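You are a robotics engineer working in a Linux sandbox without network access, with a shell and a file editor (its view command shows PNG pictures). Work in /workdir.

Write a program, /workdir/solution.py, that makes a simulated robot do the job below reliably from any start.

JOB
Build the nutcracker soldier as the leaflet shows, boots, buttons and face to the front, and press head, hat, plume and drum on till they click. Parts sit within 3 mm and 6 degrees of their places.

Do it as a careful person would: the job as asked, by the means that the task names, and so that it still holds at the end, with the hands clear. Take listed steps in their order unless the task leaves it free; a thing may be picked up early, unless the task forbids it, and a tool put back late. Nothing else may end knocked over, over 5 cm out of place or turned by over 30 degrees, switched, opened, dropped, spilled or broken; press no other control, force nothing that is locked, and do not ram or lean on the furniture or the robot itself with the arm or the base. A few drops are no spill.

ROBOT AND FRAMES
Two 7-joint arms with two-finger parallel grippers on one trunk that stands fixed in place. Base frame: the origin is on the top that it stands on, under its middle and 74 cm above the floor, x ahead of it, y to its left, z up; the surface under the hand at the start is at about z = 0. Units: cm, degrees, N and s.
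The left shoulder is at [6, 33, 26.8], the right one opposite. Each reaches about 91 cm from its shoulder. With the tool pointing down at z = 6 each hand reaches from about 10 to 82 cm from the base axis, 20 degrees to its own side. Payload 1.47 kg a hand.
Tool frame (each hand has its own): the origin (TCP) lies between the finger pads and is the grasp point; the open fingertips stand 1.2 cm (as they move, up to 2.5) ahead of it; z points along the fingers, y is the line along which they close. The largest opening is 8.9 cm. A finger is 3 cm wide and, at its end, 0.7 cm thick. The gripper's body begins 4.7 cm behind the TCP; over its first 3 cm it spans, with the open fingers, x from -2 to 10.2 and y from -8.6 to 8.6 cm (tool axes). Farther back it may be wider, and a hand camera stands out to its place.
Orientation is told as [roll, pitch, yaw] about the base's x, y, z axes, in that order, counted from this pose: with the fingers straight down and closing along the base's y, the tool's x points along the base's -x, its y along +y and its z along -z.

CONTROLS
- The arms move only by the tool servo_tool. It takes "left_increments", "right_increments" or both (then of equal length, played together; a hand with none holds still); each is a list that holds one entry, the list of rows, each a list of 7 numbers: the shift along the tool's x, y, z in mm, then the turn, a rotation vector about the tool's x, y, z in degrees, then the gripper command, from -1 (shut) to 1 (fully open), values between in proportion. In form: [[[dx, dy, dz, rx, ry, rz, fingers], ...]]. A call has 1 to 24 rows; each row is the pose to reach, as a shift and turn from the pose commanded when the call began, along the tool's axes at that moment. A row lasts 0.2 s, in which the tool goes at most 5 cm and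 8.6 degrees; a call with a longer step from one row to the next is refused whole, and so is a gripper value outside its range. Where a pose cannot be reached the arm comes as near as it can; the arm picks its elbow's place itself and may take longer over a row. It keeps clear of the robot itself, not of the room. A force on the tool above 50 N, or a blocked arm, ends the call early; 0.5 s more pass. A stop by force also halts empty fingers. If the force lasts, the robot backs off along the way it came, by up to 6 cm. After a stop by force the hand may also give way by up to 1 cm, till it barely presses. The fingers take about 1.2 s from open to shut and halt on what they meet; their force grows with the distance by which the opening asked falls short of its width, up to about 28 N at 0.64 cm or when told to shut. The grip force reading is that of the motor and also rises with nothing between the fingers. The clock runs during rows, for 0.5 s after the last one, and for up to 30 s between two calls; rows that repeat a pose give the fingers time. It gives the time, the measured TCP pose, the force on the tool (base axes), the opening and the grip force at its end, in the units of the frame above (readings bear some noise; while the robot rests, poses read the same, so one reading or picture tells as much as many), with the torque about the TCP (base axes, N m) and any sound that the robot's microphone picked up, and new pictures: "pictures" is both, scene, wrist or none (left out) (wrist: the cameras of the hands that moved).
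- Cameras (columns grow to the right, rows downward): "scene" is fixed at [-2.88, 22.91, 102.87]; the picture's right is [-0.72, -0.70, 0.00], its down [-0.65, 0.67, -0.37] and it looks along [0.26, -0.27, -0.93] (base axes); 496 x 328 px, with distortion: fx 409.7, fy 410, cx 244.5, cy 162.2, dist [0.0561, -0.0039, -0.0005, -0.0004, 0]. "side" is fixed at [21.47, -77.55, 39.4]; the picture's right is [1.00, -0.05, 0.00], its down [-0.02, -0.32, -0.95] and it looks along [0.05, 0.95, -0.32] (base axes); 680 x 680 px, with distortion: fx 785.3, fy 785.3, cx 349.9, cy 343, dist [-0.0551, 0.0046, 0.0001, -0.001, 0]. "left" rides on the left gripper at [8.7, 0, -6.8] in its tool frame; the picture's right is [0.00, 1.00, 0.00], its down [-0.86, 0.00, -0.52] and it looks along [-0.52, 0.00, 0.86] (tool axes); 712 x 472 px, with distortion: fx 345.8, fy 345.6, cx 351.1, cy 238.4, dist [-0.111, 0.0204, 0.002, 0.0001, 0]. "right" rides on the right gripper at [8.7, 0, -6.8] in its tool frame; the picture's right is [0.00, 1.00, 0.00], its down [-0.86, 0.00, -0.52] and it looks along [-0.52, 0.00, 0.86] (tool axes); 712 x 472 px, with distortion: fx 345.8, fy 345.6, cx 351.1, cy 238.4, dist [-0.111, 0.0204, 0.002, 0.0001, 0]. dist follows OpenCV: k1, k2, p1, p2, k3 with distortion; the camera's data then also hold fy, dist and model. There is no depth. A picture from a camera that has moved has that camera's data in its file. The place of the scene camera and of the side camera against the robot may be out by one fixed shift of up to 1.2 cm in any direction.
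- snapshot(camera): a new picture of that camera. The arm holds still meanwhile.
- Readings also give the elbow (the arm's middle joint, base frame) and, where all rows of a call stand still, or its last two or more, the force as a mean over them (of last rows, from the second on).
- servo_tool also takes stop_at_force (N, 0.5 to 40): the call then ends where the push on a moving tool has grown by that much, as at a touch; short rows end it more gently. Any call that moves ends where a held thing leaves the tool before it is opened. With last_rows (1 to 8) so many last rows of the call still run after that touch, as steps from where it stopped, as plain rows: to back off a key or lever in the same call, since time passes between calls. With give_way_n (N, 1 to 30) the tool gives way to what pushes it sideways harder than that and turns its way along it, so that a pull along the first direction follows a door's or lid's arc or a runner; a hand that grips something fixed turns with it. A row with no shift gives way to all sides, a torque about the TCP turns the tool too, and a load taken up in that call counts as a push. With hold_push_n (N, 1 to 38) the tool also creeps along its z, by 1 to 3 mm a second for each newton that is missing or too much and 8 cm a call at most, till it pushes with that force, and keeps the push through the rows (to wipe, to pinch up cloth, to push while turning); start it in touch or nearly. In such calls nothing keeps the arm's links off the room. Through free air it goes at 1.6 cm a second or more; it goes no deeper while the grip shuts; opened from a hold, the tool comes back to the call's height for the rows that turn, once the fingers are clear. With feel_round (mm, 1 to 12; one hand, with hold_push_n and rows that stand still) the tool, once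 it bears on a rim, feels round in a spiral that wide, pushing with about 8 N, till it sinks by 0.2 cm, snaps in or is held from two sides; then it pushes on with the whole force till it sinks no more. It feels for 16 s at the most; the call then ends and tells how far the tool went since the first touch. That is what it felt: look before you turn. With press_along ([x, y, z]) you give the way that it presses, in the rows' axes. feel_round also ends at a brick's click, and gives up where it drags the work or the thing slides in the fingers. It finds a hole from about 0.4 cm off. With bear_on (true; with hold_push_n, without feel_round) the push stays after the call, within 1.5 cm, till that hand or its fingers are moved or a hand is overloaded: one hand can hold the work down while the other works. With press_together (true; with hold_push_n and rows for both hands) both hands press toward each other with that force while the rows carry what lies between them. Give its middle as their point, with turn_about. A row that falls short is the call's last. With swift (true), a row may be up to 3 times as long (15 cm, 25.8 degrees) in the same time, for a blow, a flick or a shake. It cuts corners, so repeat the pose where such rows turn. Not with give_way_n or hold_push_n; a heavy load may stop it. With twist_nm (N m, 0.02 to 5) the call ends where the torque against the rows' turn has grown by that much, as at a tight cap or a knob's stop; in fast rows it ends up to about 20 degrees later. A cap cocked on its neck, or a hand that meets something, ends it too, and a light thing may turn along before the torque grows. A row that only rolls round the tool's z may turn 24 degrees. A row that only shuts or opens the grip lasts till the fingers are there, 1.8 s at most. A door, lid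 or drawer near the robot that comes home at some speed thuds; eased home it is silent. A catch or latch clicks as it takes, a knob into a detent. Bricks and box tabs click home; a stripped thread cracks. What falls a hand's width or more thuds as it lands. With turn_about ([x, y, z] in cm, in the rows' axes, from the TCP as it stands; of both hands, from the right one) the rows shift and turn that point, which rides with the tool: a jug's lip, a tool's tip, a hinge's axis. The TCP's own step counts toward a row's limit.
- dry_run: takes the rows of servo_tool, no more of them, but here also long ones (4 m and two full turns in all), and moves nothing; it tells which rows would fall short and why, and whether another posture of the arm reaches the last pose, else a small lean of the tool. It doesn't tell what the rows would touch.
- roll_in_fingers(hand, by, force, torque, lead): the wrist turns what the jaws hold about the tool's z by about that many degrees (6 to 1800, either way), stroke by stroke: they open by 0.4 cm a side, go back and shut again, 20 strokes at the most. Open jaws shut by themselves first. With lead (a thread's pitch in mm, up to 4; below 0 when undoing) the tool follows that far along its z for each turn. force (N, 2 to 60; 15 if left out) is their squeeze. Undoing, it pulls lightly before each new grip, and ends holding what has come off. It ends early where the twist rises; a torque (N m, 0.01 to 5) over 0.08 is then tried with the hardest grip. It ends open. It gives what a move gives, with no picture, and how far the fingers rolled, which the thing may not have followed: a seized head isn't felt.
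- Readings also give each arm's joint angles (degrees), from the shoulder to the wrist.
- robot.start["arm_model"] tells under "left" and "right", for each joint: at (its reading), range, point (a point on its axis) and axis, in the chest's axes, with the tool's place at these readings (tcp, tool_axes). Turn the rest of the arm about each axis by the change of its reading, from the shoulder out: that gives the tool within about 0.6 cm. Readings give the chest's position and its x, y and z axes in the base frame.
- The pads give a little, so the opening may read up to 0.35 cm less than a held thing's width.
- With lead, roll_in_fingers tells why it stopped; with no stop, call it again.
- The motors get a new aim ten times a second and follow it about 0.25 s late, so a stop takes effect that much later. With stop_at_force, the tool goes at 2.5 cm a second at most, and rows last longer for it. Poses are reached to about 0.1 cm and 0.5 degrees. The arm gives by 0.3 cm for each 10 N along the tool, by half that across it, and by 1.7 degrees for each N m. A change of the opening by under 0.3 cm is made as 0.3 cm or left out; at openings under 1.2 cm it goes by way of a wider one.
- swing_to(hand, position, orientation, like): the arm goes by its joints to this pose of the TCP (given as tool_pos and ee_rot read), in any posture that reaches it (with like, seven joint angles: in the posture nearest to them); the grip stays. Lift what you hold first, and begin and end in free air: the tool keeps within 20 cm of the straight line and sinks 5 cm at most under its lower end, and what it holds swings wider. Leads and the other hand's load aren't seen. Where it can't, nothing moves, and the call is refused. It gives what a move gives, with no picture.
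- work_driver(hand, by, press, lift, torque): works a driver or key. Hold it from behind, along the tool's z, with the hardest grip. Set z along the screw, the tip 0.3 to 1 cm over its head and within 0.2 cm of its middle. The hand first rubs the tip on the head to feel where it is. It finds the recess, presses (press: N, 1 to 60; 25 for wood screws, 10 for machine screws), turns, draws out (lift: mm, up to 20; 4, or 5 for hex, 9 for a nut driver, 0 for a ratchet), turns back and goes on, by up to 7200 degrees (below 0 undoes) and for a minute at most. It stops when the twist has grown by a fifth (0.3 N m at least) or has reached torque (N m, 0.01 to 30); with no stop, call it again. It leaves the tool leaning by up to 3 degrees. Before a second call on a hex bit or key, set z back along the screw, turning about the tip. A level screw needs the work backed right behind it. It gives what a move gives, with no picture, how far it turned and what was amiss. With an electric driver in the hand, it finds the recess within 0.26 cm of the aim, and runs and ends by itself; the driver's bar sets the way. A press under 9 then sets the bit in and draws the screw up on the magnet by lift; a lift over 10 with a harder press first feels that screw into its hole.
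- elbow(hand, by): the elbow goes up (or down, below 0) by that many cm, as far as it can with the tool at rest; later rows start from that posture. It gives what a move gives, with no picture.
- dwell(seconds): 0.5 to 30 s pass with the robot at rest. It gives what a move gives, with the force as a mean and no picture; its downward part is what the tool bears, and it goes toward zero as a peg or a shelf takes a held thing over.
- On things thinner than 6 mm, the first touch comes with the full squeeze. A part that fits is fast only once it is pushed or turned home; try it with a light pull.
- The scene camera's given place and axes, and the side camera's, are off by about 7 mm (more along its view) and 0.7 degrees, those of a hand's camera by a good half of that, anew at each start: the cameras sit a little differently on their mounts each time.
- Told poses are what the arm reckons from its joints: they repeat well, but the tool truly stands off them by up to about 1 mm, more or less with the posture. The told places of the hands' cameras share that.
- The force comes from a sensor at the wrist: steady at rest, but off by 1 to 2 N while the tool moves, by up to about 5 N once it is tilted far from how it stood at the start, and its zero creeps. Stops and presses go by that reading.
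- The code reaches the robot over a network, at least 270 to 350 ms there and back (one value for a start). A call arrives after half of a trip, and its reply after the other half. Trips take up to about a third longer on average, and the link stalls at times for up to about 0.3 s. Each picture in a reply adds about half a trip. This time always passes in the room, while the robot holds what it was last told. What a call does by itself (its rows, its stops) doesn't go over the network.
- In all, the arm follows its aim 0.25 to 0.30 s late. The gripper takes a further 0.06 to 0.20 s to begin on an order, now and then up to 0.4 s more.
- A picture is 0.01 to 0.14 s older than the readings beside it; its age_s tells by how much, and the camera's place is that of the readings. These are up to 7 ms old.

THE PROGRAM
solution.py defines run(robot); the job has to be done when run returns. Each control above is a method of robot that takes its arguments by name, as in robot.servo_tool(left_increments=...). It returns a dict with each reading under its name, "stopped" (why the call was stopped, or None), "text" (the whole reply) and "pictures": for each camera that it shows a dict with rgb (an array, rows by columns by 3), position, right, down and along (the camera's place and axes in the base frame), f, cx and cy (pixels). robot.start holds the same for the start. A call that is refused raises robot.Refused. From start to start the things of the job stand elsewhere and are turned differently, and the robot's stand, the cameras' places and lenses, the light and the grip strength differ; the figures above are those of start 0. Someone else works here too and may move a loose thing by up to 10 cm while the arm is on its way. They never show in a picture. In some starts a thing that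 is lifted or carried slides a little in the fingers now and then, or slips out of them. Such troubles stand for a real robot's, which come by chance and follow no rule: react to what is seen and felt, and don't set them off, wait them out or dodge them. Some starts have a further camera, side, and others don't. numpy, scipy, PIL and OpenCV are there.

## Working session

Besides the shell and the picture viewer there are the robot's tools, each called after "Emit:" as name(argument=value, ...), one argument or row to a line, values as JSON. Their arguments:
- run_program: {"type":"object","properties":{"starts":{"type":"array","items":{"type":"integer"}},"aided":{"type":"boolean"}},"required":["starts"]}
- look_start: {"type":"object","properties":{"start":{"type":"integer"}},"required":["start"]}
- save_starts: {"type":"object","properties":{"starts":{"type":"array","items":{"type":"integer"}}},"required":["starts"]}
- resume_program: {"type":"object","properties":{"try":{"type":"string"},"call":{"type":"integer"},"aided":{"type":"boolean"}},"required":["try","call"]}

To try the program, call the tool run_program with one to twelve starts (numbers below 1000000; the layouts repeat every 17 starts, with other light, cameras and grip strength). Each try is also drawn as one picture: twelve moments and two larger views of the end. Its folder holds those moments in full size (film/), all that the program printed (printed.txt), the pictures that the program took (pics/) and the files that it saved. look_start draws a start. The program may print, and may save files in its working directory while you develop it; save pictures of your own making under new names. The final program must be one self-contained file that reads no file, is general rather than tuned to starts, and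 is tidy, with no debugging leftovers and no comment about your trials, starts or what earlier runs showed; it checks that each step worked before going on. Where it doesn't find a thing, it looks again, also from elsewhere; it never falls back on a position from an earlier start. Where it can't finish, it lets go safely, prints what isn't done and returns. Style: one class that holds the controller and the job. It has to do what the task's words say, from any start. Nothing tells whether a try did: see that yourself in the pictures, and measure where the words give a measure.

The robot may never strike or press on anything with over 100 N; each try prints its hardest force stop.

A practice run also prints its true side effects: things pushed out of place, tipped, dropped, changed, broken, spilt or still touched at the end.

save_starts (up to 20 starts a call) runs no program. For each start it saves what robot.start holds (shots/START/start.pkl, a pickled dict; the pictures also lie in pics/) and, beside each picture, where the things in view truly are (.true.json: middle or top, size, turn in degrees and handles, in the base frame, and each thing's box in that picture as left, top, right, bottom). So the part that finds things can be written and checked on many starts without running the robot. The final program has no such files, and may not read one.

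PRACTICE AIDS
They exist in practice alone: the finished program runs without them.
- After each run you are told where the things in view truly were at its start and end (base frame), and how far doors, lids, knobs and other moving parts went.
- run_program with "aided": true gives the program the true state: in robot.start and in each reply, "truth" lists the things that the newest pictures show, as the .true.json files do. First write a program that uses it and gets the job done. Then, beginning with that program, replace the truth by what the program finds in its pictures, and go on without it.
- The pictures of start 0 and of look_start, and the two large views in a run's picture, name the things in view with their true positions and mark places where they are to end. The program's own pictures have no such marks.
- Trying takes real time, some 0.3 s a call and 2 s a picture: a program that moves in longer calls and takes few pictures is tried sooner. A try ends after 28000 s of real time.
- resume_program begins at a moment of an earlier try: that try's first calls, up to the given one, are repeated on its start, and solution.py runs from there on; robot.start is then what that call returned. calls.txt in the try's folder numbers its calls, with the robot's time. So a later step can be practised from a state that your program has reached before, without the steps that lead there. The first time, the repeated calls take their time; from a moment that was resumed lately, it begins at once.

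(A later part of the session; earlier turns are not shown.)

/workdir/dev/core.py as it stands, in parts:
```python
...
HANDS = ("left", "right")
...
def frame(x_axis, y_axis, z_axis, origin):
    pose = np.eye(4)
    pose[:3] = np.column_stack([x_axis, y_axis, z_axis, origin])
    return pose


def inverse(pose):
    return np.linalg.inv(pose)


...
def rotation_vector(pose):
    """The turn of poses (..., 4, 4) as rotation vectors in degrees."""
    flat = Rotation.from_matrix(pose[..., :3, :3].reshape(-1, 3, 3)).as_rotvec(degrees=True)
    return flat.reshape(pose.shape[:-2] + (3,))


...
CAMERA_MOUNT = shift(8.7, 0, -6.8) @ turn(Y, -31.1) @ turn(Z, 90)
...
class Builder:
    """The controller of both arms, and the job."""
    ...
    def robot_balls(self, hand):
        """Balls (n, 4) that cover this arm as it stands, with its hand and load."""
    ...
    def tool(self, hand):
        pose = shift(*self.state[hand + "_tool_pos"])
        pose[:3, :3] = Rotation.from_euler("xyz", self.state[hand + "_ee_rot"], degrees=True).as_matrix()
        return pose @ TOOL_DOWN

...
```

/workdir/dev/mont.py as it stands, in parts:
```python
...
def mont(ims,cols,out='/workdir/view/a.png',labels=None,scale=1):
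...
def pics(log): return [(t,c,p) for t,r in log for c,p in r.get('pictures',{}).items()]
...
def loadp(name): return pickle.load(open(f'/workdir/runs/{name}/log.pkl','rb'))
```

View /workdir/view/a.png

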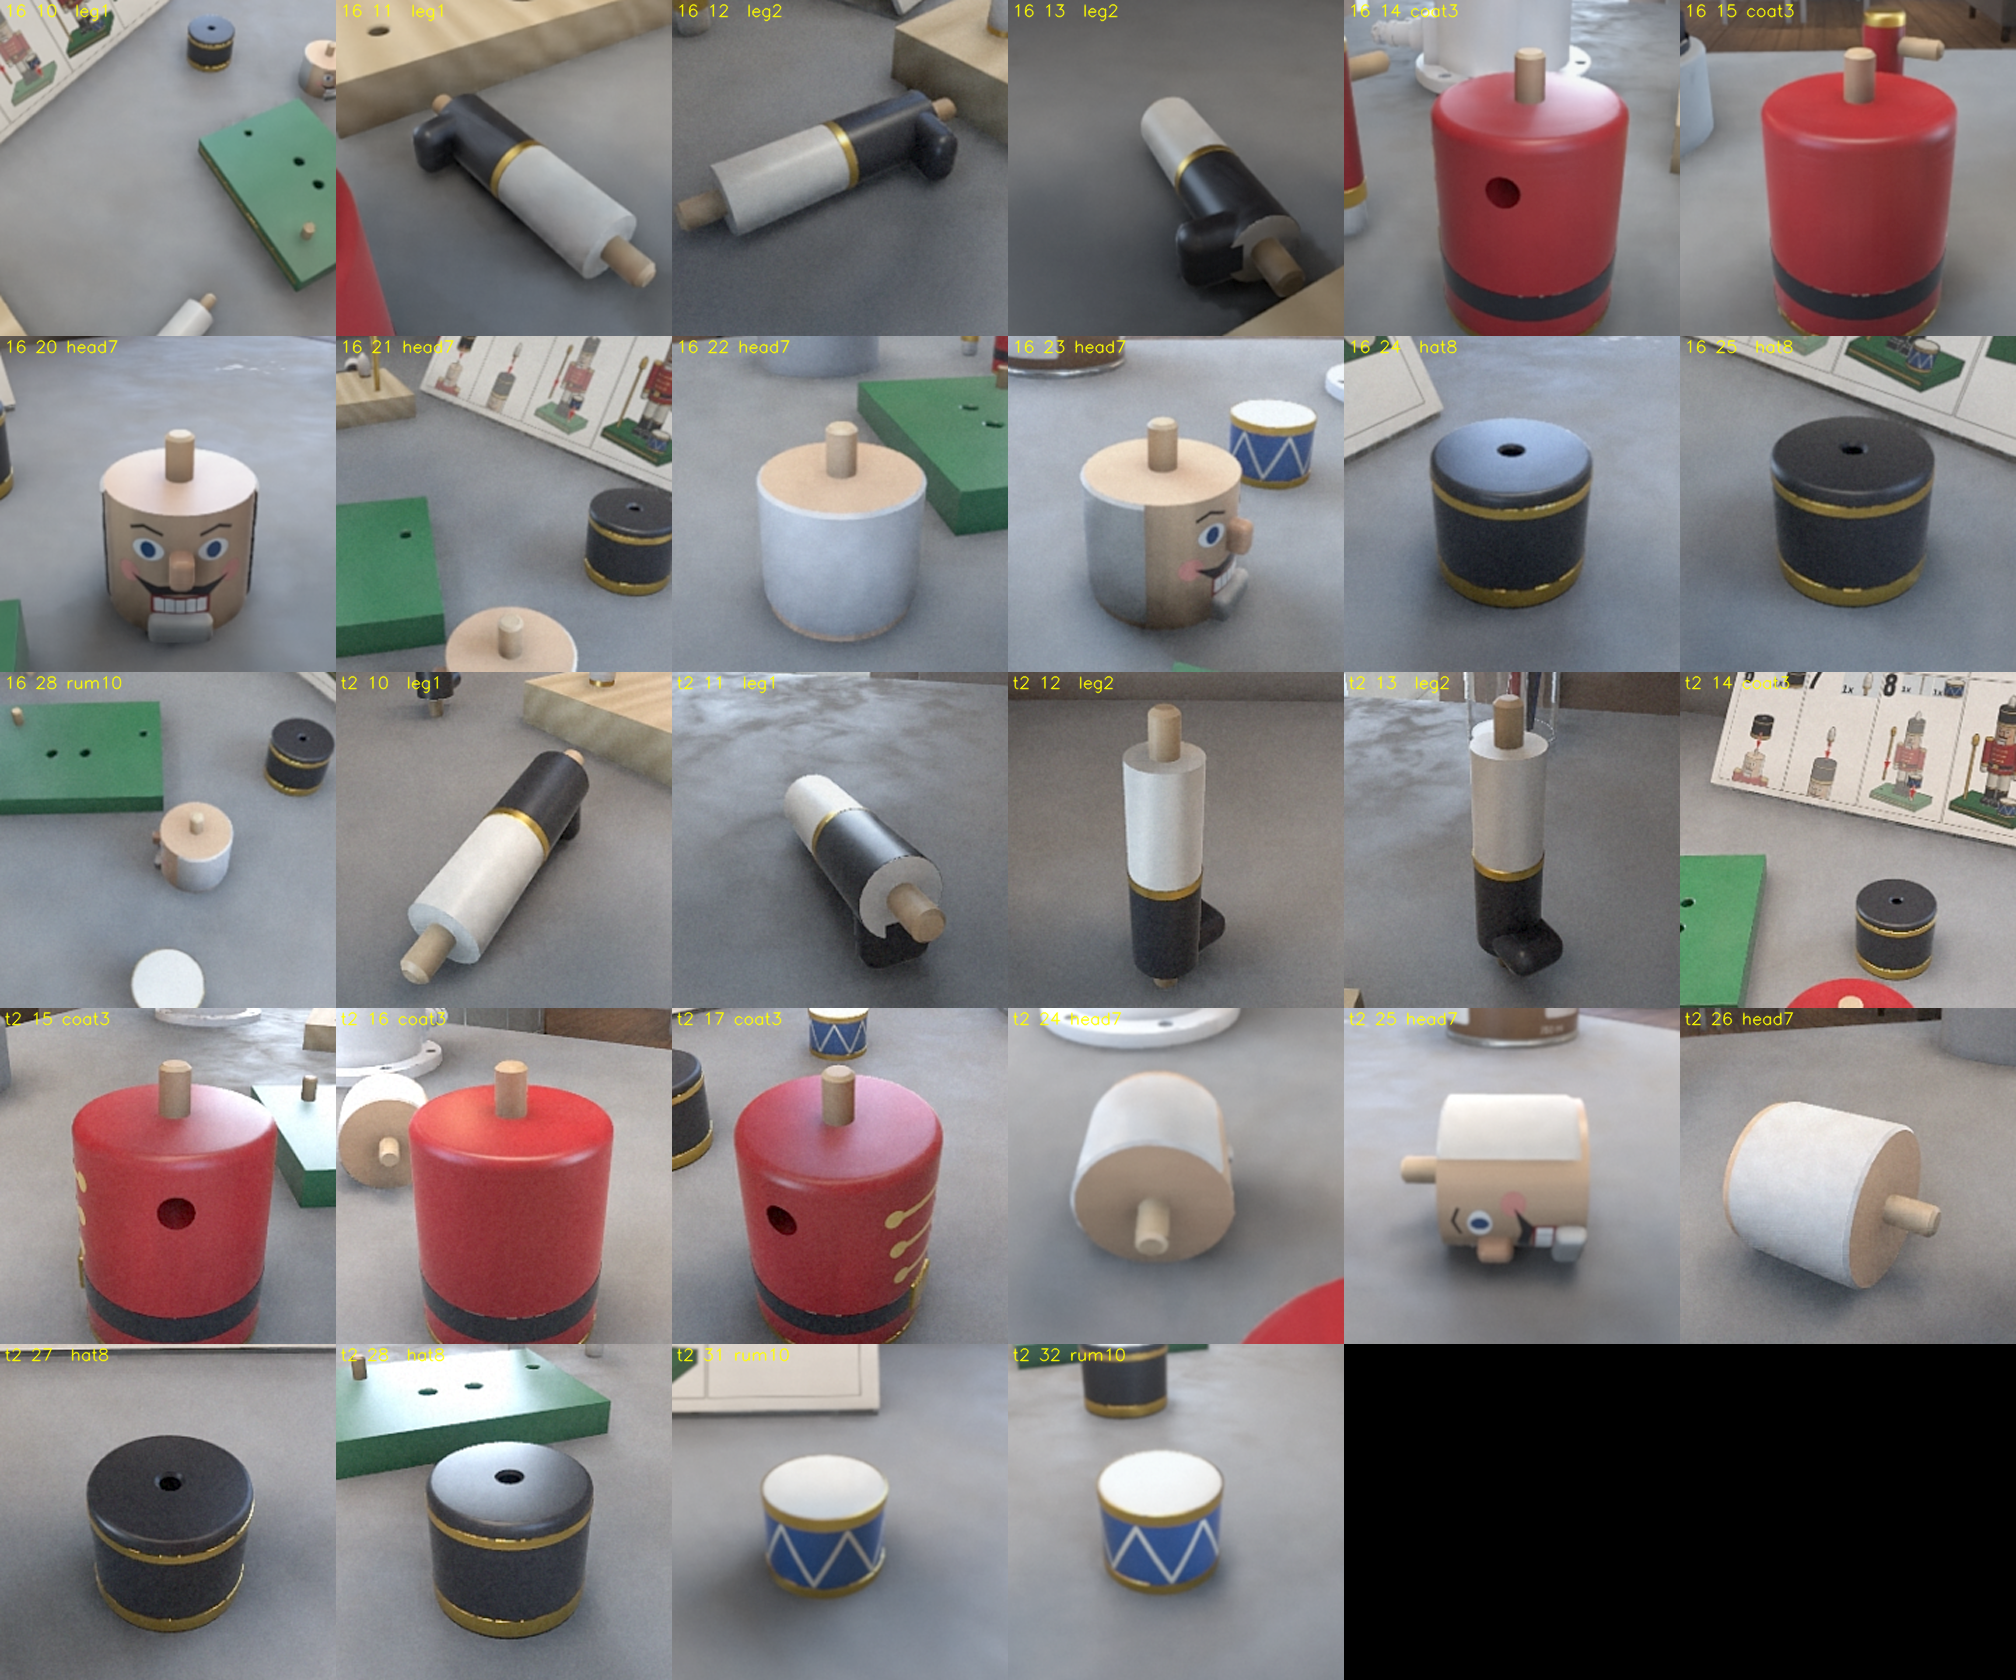

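```bash
cd /workdir/dev; python3 -c "
from mont import *
from core import *
ims=[];lab=[]
for n in ('005_start16','005_start2'):
    L=loadp(n); b=Builder(Record(start=L[0][1])); ds=[]
    for t,r in L:
        if 'left_tool_pos' not in r: continue
        b.state=r; A,B=b.robot_balls('left'),b.robot_balls('right'); D=cdist(A[:,:3],B[:,:3])-A[:,3:]-B[:,3]
        i,j=np.unravel_index(D.argmin(),D.shape)
        if 'meet' in r['text'] or D.min()<12: print(t,'meet' in r['text'],round(D.min(),1),i,j,A[i].round(),B[j].round())
    for k,(t,c,p) in enumerate(pics(L)):
        if any(w in t for w in ('arm','staff','plume')):
            ims.append(cv2.resize(p['rgb'][::-1,::-1][130:430,280:440],None,fx=1.6,fy=1.6,interpolation=cv2.INTER_CUBIC)); lab.append(f'{n[-2:]} {k} {t[-5:]}')
mont([(255*(i/255)**.75).astype('u1') for i in ims],7,labels=lab)
"
```

```text
nutcracker plinth0 False 9.3 3 70 [ 7. 23. 32.  5.] [14.  8. 36.  3.]
nutcracker plinth0 False 11.7 3 21 [ 7. 23. 32.  5.] [16.  4. 35.  4.]
booted leg1 False 9.4 3 70 [ 7. 23. 32.  5.] [14.  8. 36.  3.]
booted leg1 False -0.0 3 70 [ 7. 23. 32.  5.] [13. 21. 37.  3.]
booted leg1 True -1.7 3 70 [ 7. 23. 32.  5.] [13. 21. 34.  3.]
booted leg1 False 1.5 3 70 [ 7. 23. 32.  5.] [15. 20. 37.  3.]
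booted leg1 False 3.1 3 53 [ 7. 23. 32.  5.] [13. 17. 36.  1.]
booted leg1 False 5.7 2 67 [10. 25. 27.  5.] [15. 10. 24.  5.]
booted leg2 False 3.3 3 53 [ 7. 23. 32.  5.] [13. 17. 37.  1.]
booted leg2 False 8.0 73 65 [28. 43. 46.  0.] [30. 31. 41.  4.]
booted leg2 False 6.2 2 19 [10. 25. 27.  5.] [25. 18. 26.  5.]
soldier coat3 False 7.9 73 65 [28. 43. 46.  0.] [30. 31. 41.  4.]
soldier coat3 False 6.2 3 22 [ 7. 23. 32.  5.] [ 7. 12. 32.  0.]
soldier coat3 False 9.0 2 119 [10. 25. 27.  5.] [13.  9. 21.  3.]
soldier coat3 False 6.3 3 22 [ 7. 23. 32.  5.] [ 7. 11. 32.  0.]
soldier coat3 False 1.9 3 73 [ 7. 23. 32.  5.] [11. 17. 32.  0.]
soldier coat3 False 6.4 2 120 [10. 25. 27.  5.] [16. 13. 22.  3.]
soldier coat3 False 2.1 3 73 [ 7. 23. 32.  5.] [12. 17. 32.  0.]
gilt staff6 False 7.6 2 70 [10. 24. 27.  5.] [24. 22. 34.  3.]
gilt staff6 False 6.0 3 19 [ 7. 23. 32.  5.] [21. 25. 38.  5.]
gilt staff6 False 7.8 2 70 [10. 24. 27.  5.] [24. 22. 34.  3.]
gilt staff6 False 10.1 2 54 [10. 24. 27.  5.] [25. 22. 21.  1.]
soldier head7 False 0.9 70 2 [ 17. -26.  33.   3.] [ 10. -25.  27.   5.]
soldier head7 True -2.4 67 2 [ 17. -24.  30.   5.] [ 10. -25.  27.   5.]
soldier head7 False 6.1 70 2 [ 20. -17.  33.   3.] [ 10. -25.  27.   5.]
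soldier head7 False 11.8 68 2 [ 27. -17.  19.   3.] [ 10. -25.  27.   5.]
soldier head7 False 9.1 73 2 [ 20. -15.  32.   0.] [ 10. -25.  27.   5.]
soldier hat8 False 9.2 73 2 [ 20. -15.  32.   0.] [ 10. -25.  27.   5.]
soldier hat8 False 9.9 70 2 [ 27. -21.  34.   3.] [ 10. -25.  27.   5.]
soldier hat8 False 6.9 21 2 [ 26. -22.  31.   4.] [ 10. -25.  27.   5.]
hat plume9 False 9.8 70 2 [ 26. -21.  34.   3.] [ 10. -25.  27.   5.]
toy drum10 False 2.2 50 3 [ 15. -20.  34.   1.] [  7. -23.  32.   5.]
toy drum10 True -1.2 63 2 [ 15. -22.  28.   2.] [ 10. -25.  27.   5.]
steps False 3.8 70 3 [ 18. -26.  37.   3.] [  7. -23.  32.   5.]
steps False 3.7 70 3 [ 18. -26.  37.   3.] [  7. -23.  32.   5.]
steps False 3.7 70 3 [ 18. -26.  37.   3.] [  7. -23.  32.   5.]
steps False 3.8 70 3 [ 18. -26.  37.   3.] [  7. -23.  32.   5.]
steps False 3.7 70 3 [ 18. -26.  37.   3.] [  7. -23.  32.   5.]
steps False 3.7 70 3 [ 18. -26.  37.   3.] [  7. -23.  32.   5.]
steps False 3.7 70 3 [ 18. -26.  37.   3.] [  7. -23.  32.   5.]
steps False 3.8 70 3 [ 18. -26.  37.   3.] [  7. -23.  32.   5.]
steps False 3.6 70 3 [ 18. -26.  37.   3.] [  7. -23.  32.   5.]
steps False 3.7 70 3 [ 18. -26.  37.   3.] [  7. -23.  32.   5.]
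steps False 3.7 70 3 [ 18. -26.  37.   3.] [  7. -23.  32.   5.]
steps False 3.3 70 3 [ 18. -26.  36.   3.] [  7. -23.  32.   5.]
steps False 3.0 70 3 [ 18. -26.  35.   3.] [  7. -23.  32.   5.]
steps False 3.7 70 3 [ 18. -26.  37.   3.] [  7. -23.  32.   5.]
steps False 3.7 70 3 [ 18. -26.  37.   3.] [  7. -23.  32.   5.]
soldier coat3 False 0.2 70 3 [ 12. -17.  33.   3.] [  7. -23.  32.   5.]
soldier coat3 True -0.2 20 3 [ 12. -17.  36.   4.] [  7. -23.  32.   5.]
soldier coat3 False 7.6 70 3 [ 16. -10.  33.   3.] [  7. -23.  32.   5.]
soldier coat3 False 5.3 21 70 [ 31. -24.  52.   4.] [ 28. -37.  54.   3.]
soldier coat3 False 9.0 67 2 [ 28. -21.  24.   5.] [ 10. -25.  27.   5.]
soldier coat3 False 5.5 21 70 [ 32. -24.  52.   4.] [ 28. -37.  54.   3.]
soldier coat3 False 8.0 105 3 [ 18. -15.  38.   1.] [  7. -23.  32.   5.]
soldier coat3 False 8.5 118 2 [17. -7. 26.  5.] [ 10. -25.  27.   5.]
soldier arm4 False 7.7 105 3 [ 17. -15.  38.   1.] [  7. -23.  32.   5.]
soldier arm4 False 4.4 3 70 [ 7. 23. 32.  5.] [18. 18. 34.  3.]
soldier arm4 False 1.8 2 21 [10. 24. 27.  5.] [17. 18. 32.  4.]
soldier arm4 False 4.5 3 70 [ 7. 23. 32.  5.] [18. 18. 34.  3.]
soldier arm5 False 9.1 2 70 [10. 24. 27.  5.] [24. 18. 34.  3.]
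soldier arm5 False 6.4 2 21 [10. 24. 27.  5.] [23. 18. 32.  4.]
soldier arm5 False 9.1 2 70 [10. 24. 27.  5.] [24. 18. 34.  3.]
gilt staff6 False 5.7 70 67 [35. 36. 55.  3.] [26. 30. 46.  5.]
gilt staff6 False 4.5 3 19 [ 7. 23. 32.  5.] [21. 21. 36.  5.]
gilt staff6 False 5.8 70 67 [35. 36. 55.  3.] [26. 30. 46.  5.]
gilt staff6 False 10.1 70 69 [35. 36. 55.  3.] [36. 25. 43.  3.]
soldier head7 False 10.2 70 69 [35. 36. 55.  3.] [36. 25. 43.  3.]
soldier head7 False 3.4 22 2 [ 17. -23.  32.   0.] [ 10. -25.  27.   5.]
soldier head7 False 7.1 68 2 [ 22. -20.  19.   3.] [ 10. -25.  27.   5.]
soldier hat8 False 3.6 22 2 [ 17. -23.  32.   0.] [ 10. -25.  27.   5.]
soldier hat8 False 11.3 21 105 [ 37. -22.  53.   4.] [ 31. -37.  53.   1.]
hat plume9 False 11.4 21 105 [ 37. -22.  53.   4.] [ 31. -37.  53.   1.]
hat plume9 False 3.3 2 70 [10. 25. 27.  5.] [19. 23. 34.  3.]
hat plume9 False -0.4 2 19 [10. 25. 27.  5.] [18. 27. 32.  5.]
hat plume9 False 4.3 22 67 [31. 40. 46.  0.] [23. 35. 43.  5.]
hat plume9 False 11.7 45 68 [33. 40. 47.  1.] [36. 26. 42.  3.]
toy drum10 False 11.8 45 68 [33. 40. 47.  1.] [36. 26. 42.  3.]
```

View /workdir/view/a.png

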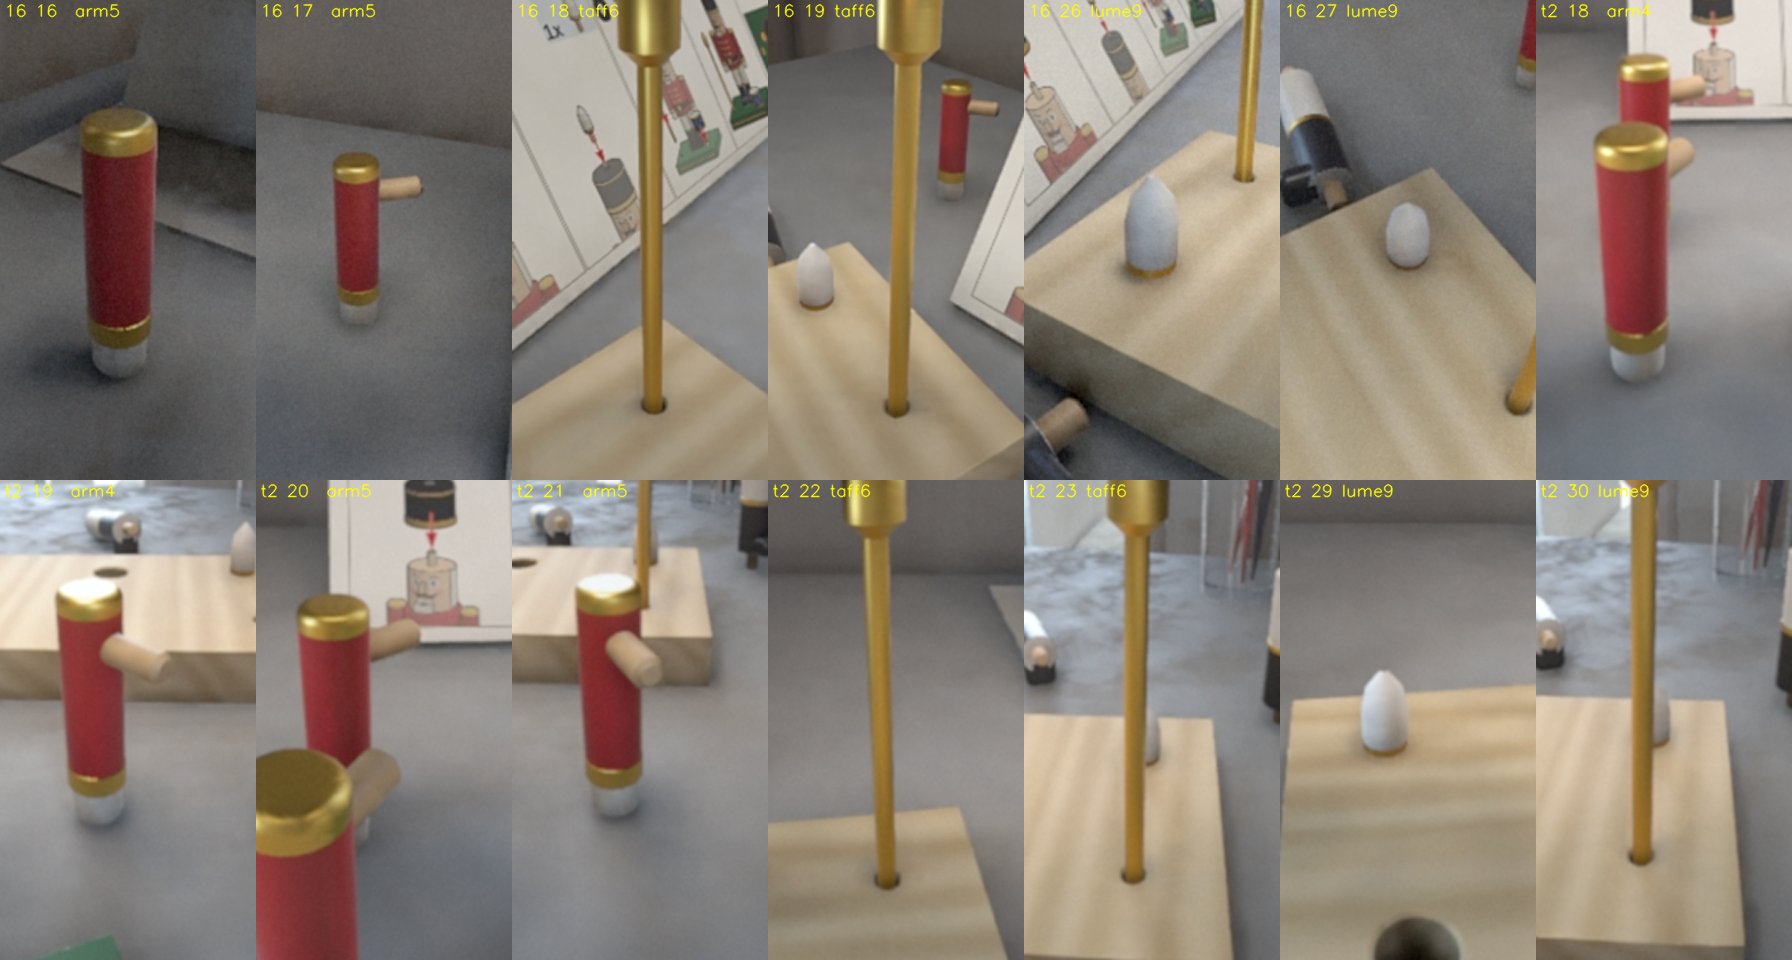

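```bash
cd /workdir/dev; python3 -c "
from mont import *
from core import *
np.set_printoptions(precision=2,suppress=True,linewidth=150)
for n in ('005_start16','005_start2'):
    L=loadp(n); b=Builder(Record(start=L[0][1])); D={'left':[],'right':[]}
    for t,r in L:
        for c,p in r.get('pictures',{}).items():
            if c in HANDS:
                b.state=r; C=frame(p['right'],p['down'],p['along'],p['position']); M=inverse(b.tool(c))@C
                D[c].append(np.r_[M[:3,3],rotation_vector(inverse(CAMERA_MOUNT)@M)])
    for c in D: print(n,c,np.mean(D[c],0),np.std(D[c],0),D[c][0])
L=loadp('005_start2'); P=pics(L)
ims=[p['rgb'] for t,c,p in P[4:10:3]]+[cv2.resize(P[5][2]['rgb'][236:472,0:356],None,fx=2,fy=2,interpolation=cv2.INTER_CUBIC),cv2.resize(P[5][2]['rgb'][236:472,356:],None,fx=2,fy=2,interpolation=cv2.INTER_CUBIC)]
mont([(255*(i/255)**.6).astype('u1') for i in ims],2)
"
```

```text
005_start16 left [ 8.63 -0.04 -6.86  0.03  0.01  0.02] [0.06 0.06 0.03 0.06 0.07 0.08] [ 8.69 -0.09 -6.86  0.07  0.04  0.07]
005_start16 right [ 8.61  0.01 -6.82 -0.02  0.02  0.01] [0.07 0.08 0.03 0.1  0.05 0.07] [ 8.55  0.08 -6.83  0.07  0.02 -0.03]
005_start2 left [ 8.64 -0.01 -6.86 -0.04  0.06 -0.04] [0.05 0.06 0.03 0.04 0.05 0.04] [ 8.68 -0.09 -6.84 -0.12  0.06 -0.06]
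005_start2 right [ 8.59  0.01 -6.81 -0.03  0.04 -0.05] [0.04 0.06 0.03 0.04 0.03 0.02] [ 8.6   0.07 -6.82 -0.08  0.04 -0.06]
```

View /workdir/view/a.png

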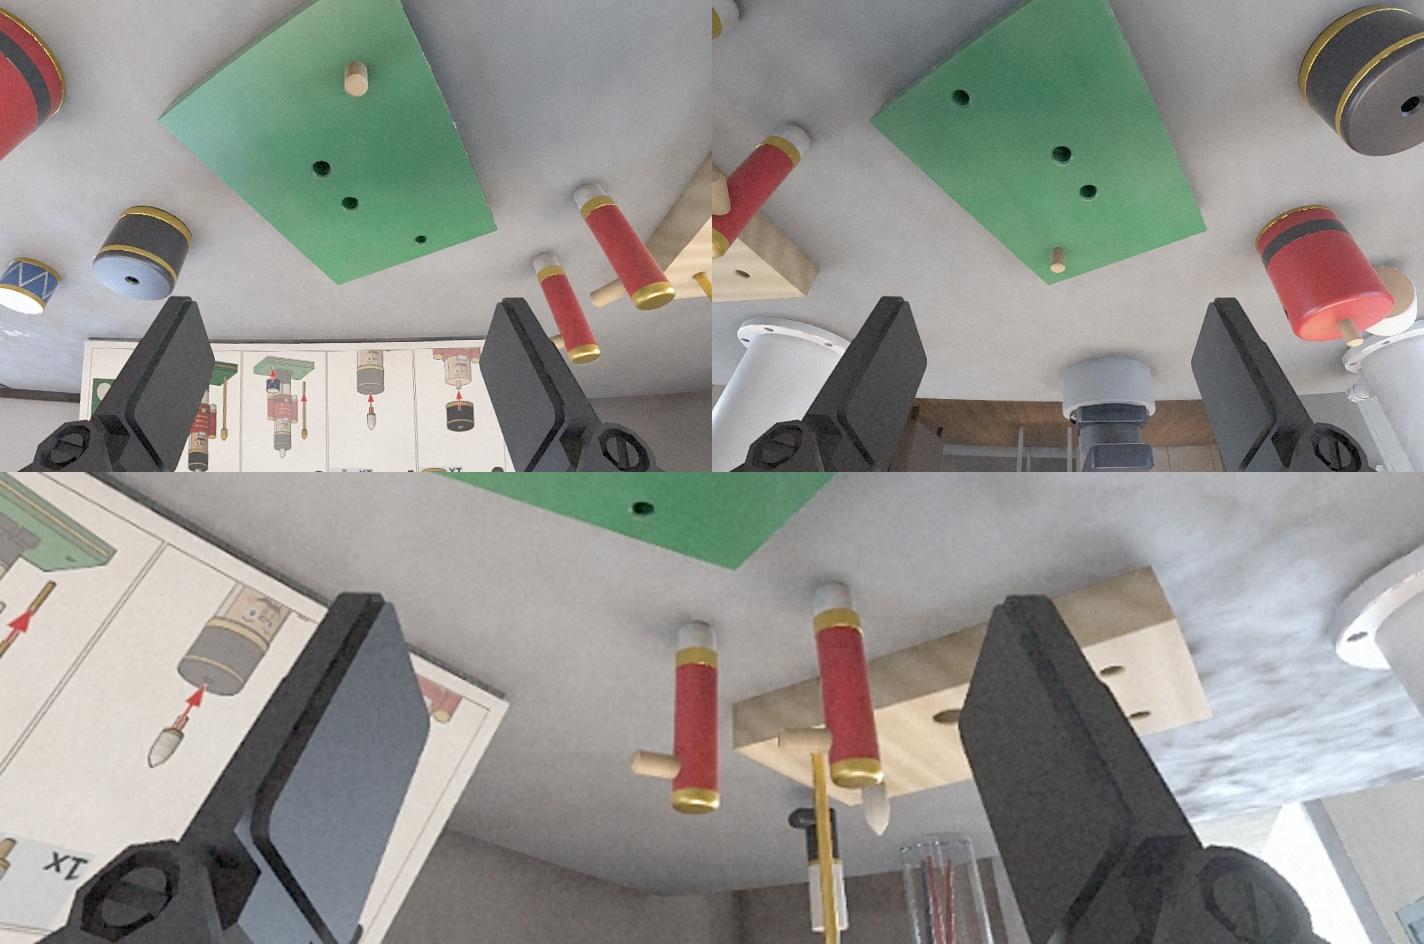

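```bash
cd /workdir; ls; ls dev; wc -l dev/*.py; cat dev/p0_head.py dev/p1_class.py
```

```text
dev
pics
runs
shots
solution.py
start0
view
__pycache__
core.py
ex.py
mont.py
p0_head.py
p1_class.py
p2_motion.py
t1.py
tour.py
truth.py
  535 dev/core.py
   45 dev/ex.py
   30 dev/mont.py
  170 dev/p0_head.py
   12 dev/p1_class.py
  353 dev/p2_motion.py
   25 dev/t1.py
   55 dev/tour.py
   12 dev/truth.py
 1237 total
"""Builds the nutcracker soldier with two arms.

Lengths are in cm and angles in degrees. Poses are 4 x 4 matrices in the base frame. In a
part's own frame z runs up its axis from its lowest point and its front faces -y.
"""
from types import SimpleNamespace as Record

import cv2
import numpy as np
from scipy import ndimage
from scipy.spatial.distance import cdist
from scipy.spatial.transform import Rotation

HANDS = ("left", "right")
OTHER = {"left": "right", "right": "left"}
X, Y, Z = np.eye(3)
TOOL_DOWN = np.diag([-1.0, 1.0, -1.0, 1.0])
FULL_OPENING = 8.9
TRAVEL_FLOOR = 30.0  # a hand and its load swing above this height
HAND_MARGIN = 0.7    # room wanted round the body of a hand
ARM_MARGIN = 1.5     # room wanted round the links of an arm


# ---------------------------------------------------------------------------- geometry

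def shift(x=0.0, y=0.0, z=0.0):
    pose = np.eye(4)
    pose[:3, 3] = x, y, z
    return pose


def turn(axis, degrees):
    pose = np.eye(4)
    pose[:3, :3] = cv2.Rodrigues(np.asarray(axis, float) * np.radians(degrees))[0]
    return pose


def frame(x_axis, y_axis, z_axis, origin):
    pose = np.eye(4)
    pose[:3] = np.column_stack([x_axis, y_axis, z_axis, origin])
    return pose


def inverse(pose):
    return np.linalg.inv(pose)


def unit(v):
    v = np.asarray(v, float)
    return v / np.maximum(np.linalg.norm(v, axis=-1, keepdims=True), 1e-9)


def transform(pose, points):
    """Points (..., n, 3) taken through poses (..., 4, 4)."""
    points = np.asarray(points, float)
    if points.ndim == 1:
        return pose[..., :3, :3] @ points + pose[..., :3, 3]
    return points @ np.swapaxes(pose[..., :3, :3], -1, -2) + pose[..., None, :3, 3]


def rotation_vector(pose):
    """The turn of poses (..., 4, 4) as rotation vectors in degrees."""
    flat = Rotation.from_matrix(pose[..., :3, :3].reshape(-1, 3, 3)).as_rotvec(degrees=True)
    return flat.reshape(pose.shape[:-2] + (3,))


def gap(a, b):
    """Distance and angle between poses."""
    step = inverse(a) @ b
    return (np.linalg.norm(step[..., :3, 3], axis=-1),
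            np.linalg.norm(rotation_vector(step), axis=-1))


def angle_between(u, v):
    return np.degrees(np.arccos(np.clip(np.sum(unit(u) * unit(v), -1), -1, 1)))


def wrap(degrees):
    return (degrees + 180.0) % 360.0 - 180.0


def densify(path, length, angle):
    """Waypoints (..., k, 4, 4) with poses put in between, at most so far apart."""
    path = np.asarray(path)
    poses = [path[..., 0, :, :]]
    for k in range(path.shape[-3] - 1):
        a, b = path[..., k, :, :], path[..., k + 1, :, :]
        step = inverse(a) @ b
        spin = rotation_vector(step)
        count = int(np.ceil(max(np.linalg.norm(step[..., :3, 3], axis=-1).max() / length,
                                np.linalg.norm(spin, axis=-1).max() / angle, 1e-3)))
        for share in np.arange(1, count + 1) / count:
            part = np.broadcast_to(np.eye(4), step.shape).copy()
            part[..., :3, 3] = share * step[..., :3, 3]
            part[..., :3, :3] = Rotation.from_rotvec(
                share * spin.reshape(-1, 3), degrees=True).as_matrix().reshape(part[..., :3, :3].shape)
            poses.append(a @ part)
    return np.stack(poses, axis=-3)


def rod(z0, z1, radius, paint=None, top_radius=None, at=np.eye(4)):
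    """A cylinder or cone along the z axis of the frame 'at'."""
    top_radius = radius if top_radius is None else top_radius
    widest = max(radius, top_radius)
    return Record(round=True, pose=at @ shift(z=(z0 + z1) / 2), paint=paint,
                  radii=(radius, top_radius), half=np.array([widest, widest, (z1 - z0) / 2]))


def block(xs, ys, zs, paint=None, at=np.eye(4)):
    spans = np.array([xs, ys, zs], float)
    return Record(round=False, pose=at @ shift(*spans.mean(1)), paint=paint,
                  half=(spans[:, 1] - spans[:, 0]) / 2)


def placed(solids, pose):
    return [Record(**{**vars(solid), "pose": pose @ solid.pose}) for solid in solids]


def distance_to(solids, points, horizon=12.0):
    """Signed distance from points (..., 3) to the nearest solid, cut off at the horizon."""
    flat = points.reshape(-1, 3)
    nearest = np.full(len(flat), horizon)
    if solids:
        centres = np.array([solid.pose[:3, 3] for solid in solids])
        for solid, away in zip(solids, cdist(centres, flat)):
            near = np.flatnonzero(away - np.linalg.norm(solid.half) < nearest)
            local = np.abs((flat[near] - solid.pose[:3, 3]) @ solid.pose[:3, :3])
            if solid.round:
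                out = np.column_stack([np.hypot(local[:, 0], local[:, 1]), local[:, 2]]) - solid.half[1:]
            else:
                out = local - solid.half
            signed = np.linalg.norm(np.maximum(out, 0), axis=1) + np.minimum(out.max(1), 0)
            nearest[near] = np.minimum(nearest[near], signed)
    return nearest.reshape(points.shape[:-1])


# ------------------------------------------------------------------- the robot's shape

CAMERA_MOUNT = shift(8.7, 0, -6.8) @ turn(Y, -31.1) @ turn(Z, 90)

# The camera post between the arms, and the feet of the arms.
STAND = [rod(0, 8.6, 5.4), block((-12.6, 7.9), (-2.8, 2.8), (8.4, 11.2)),
         rod(0, 90, 2.1, at=shift(-0.3, 0, 10.5) @ turn(Y, -15.0))]
STAND += [solid for y in (33, -33) for solid in placed(
    [rod(0, 1.2, 6.5), rod(0, 24, 5.0), block((-10, 0), (-3, 3), (0, 6))], shift(6, y))]


def fingertip(opening):
    """How far the fingertips stand ahead of the TCP: the fingers ride on swinging links."""
    return np.sqrt(5.47 ** 2 - (opening / 2 - 0.95) ** 2) - 3.0


def hand_balls(opening):
    """Balls (x, y, z, radius) in the tool frame that cover a hand and the room it needs."""
    tip, half = fingertip(opening), opening / 2
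    knuckle = np.array([half + 1.1, tip - 4.1])
    corner = np.array([np.interp(opening, [0, 4.5, 8.9], [4.4, 6.3, 7.7]),
                       np.interp(opening, [0, 4.5, 8.9], [-4.1, -4.8, -6.5])])
    finger = [(x, half + 0.33, tip - back, 0.36)
              for x in (-1.25, -0.42, 0.42, 1.25) for back in (0.33, 1.0, 1.8, 2.6, 3.4)]
    finger += [(x, half + 0.8, tip - back, 0.65) for x in (-0.35, 0.35) for back in (1.5, 2.3, 3.1)]
    finger += [(x, knuckle[0] - 0.2, knuckle[1] - back, 0.85) for x in (-0.8, 0.8) for back in (0, 1.3)]
    finger += [(0, *(knuckle + share * (corner - knuckle)), 1.2) for share in (0.33, 0.66, 1.0)]
    body = [(x, y, -5.9, 1.3) for x in (-1.0, 0.4, 1.8) for y in (0.7, 2.2, 3.7)]
    body += [(0.3, 2.5, -8.0, 3.0), (0.2, 1.6, -11.0, 3.7), (0, 0.8, -14.0, 4.1),
             (0, 0.9, -17.0, 4.3), (-4.3, 0.7, -9.2, 1.9), (-4.3, 0.7, -10.8, 1.9),
             (9.5, 0, -8.0, 2.3), (7.2, 0, -9.9, 1.0), (5.3, 0, -11.0, 1.0)]
    side = np.vstack([finger, np.array(body) + [0, 0, 0, HAND_MARGIN]])
    return np.vstack([side, (side * [1, -1, 1, 1])[side[:, 1] > 0]])


class Builder:
    """The controller of both arms, and the job."""

    def __init__(self, robot):
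        self.robot = robot
        self.state = robot.start
        self.arms = {hand: self.read_arm(hand) for hand in HANDS}
        self.asked = {hand: FULL_OPENING for hand in HANDS}
        self.things = {}
        self.mount = {hand: CAMERA_MOUNT for hand in HANDS}
```

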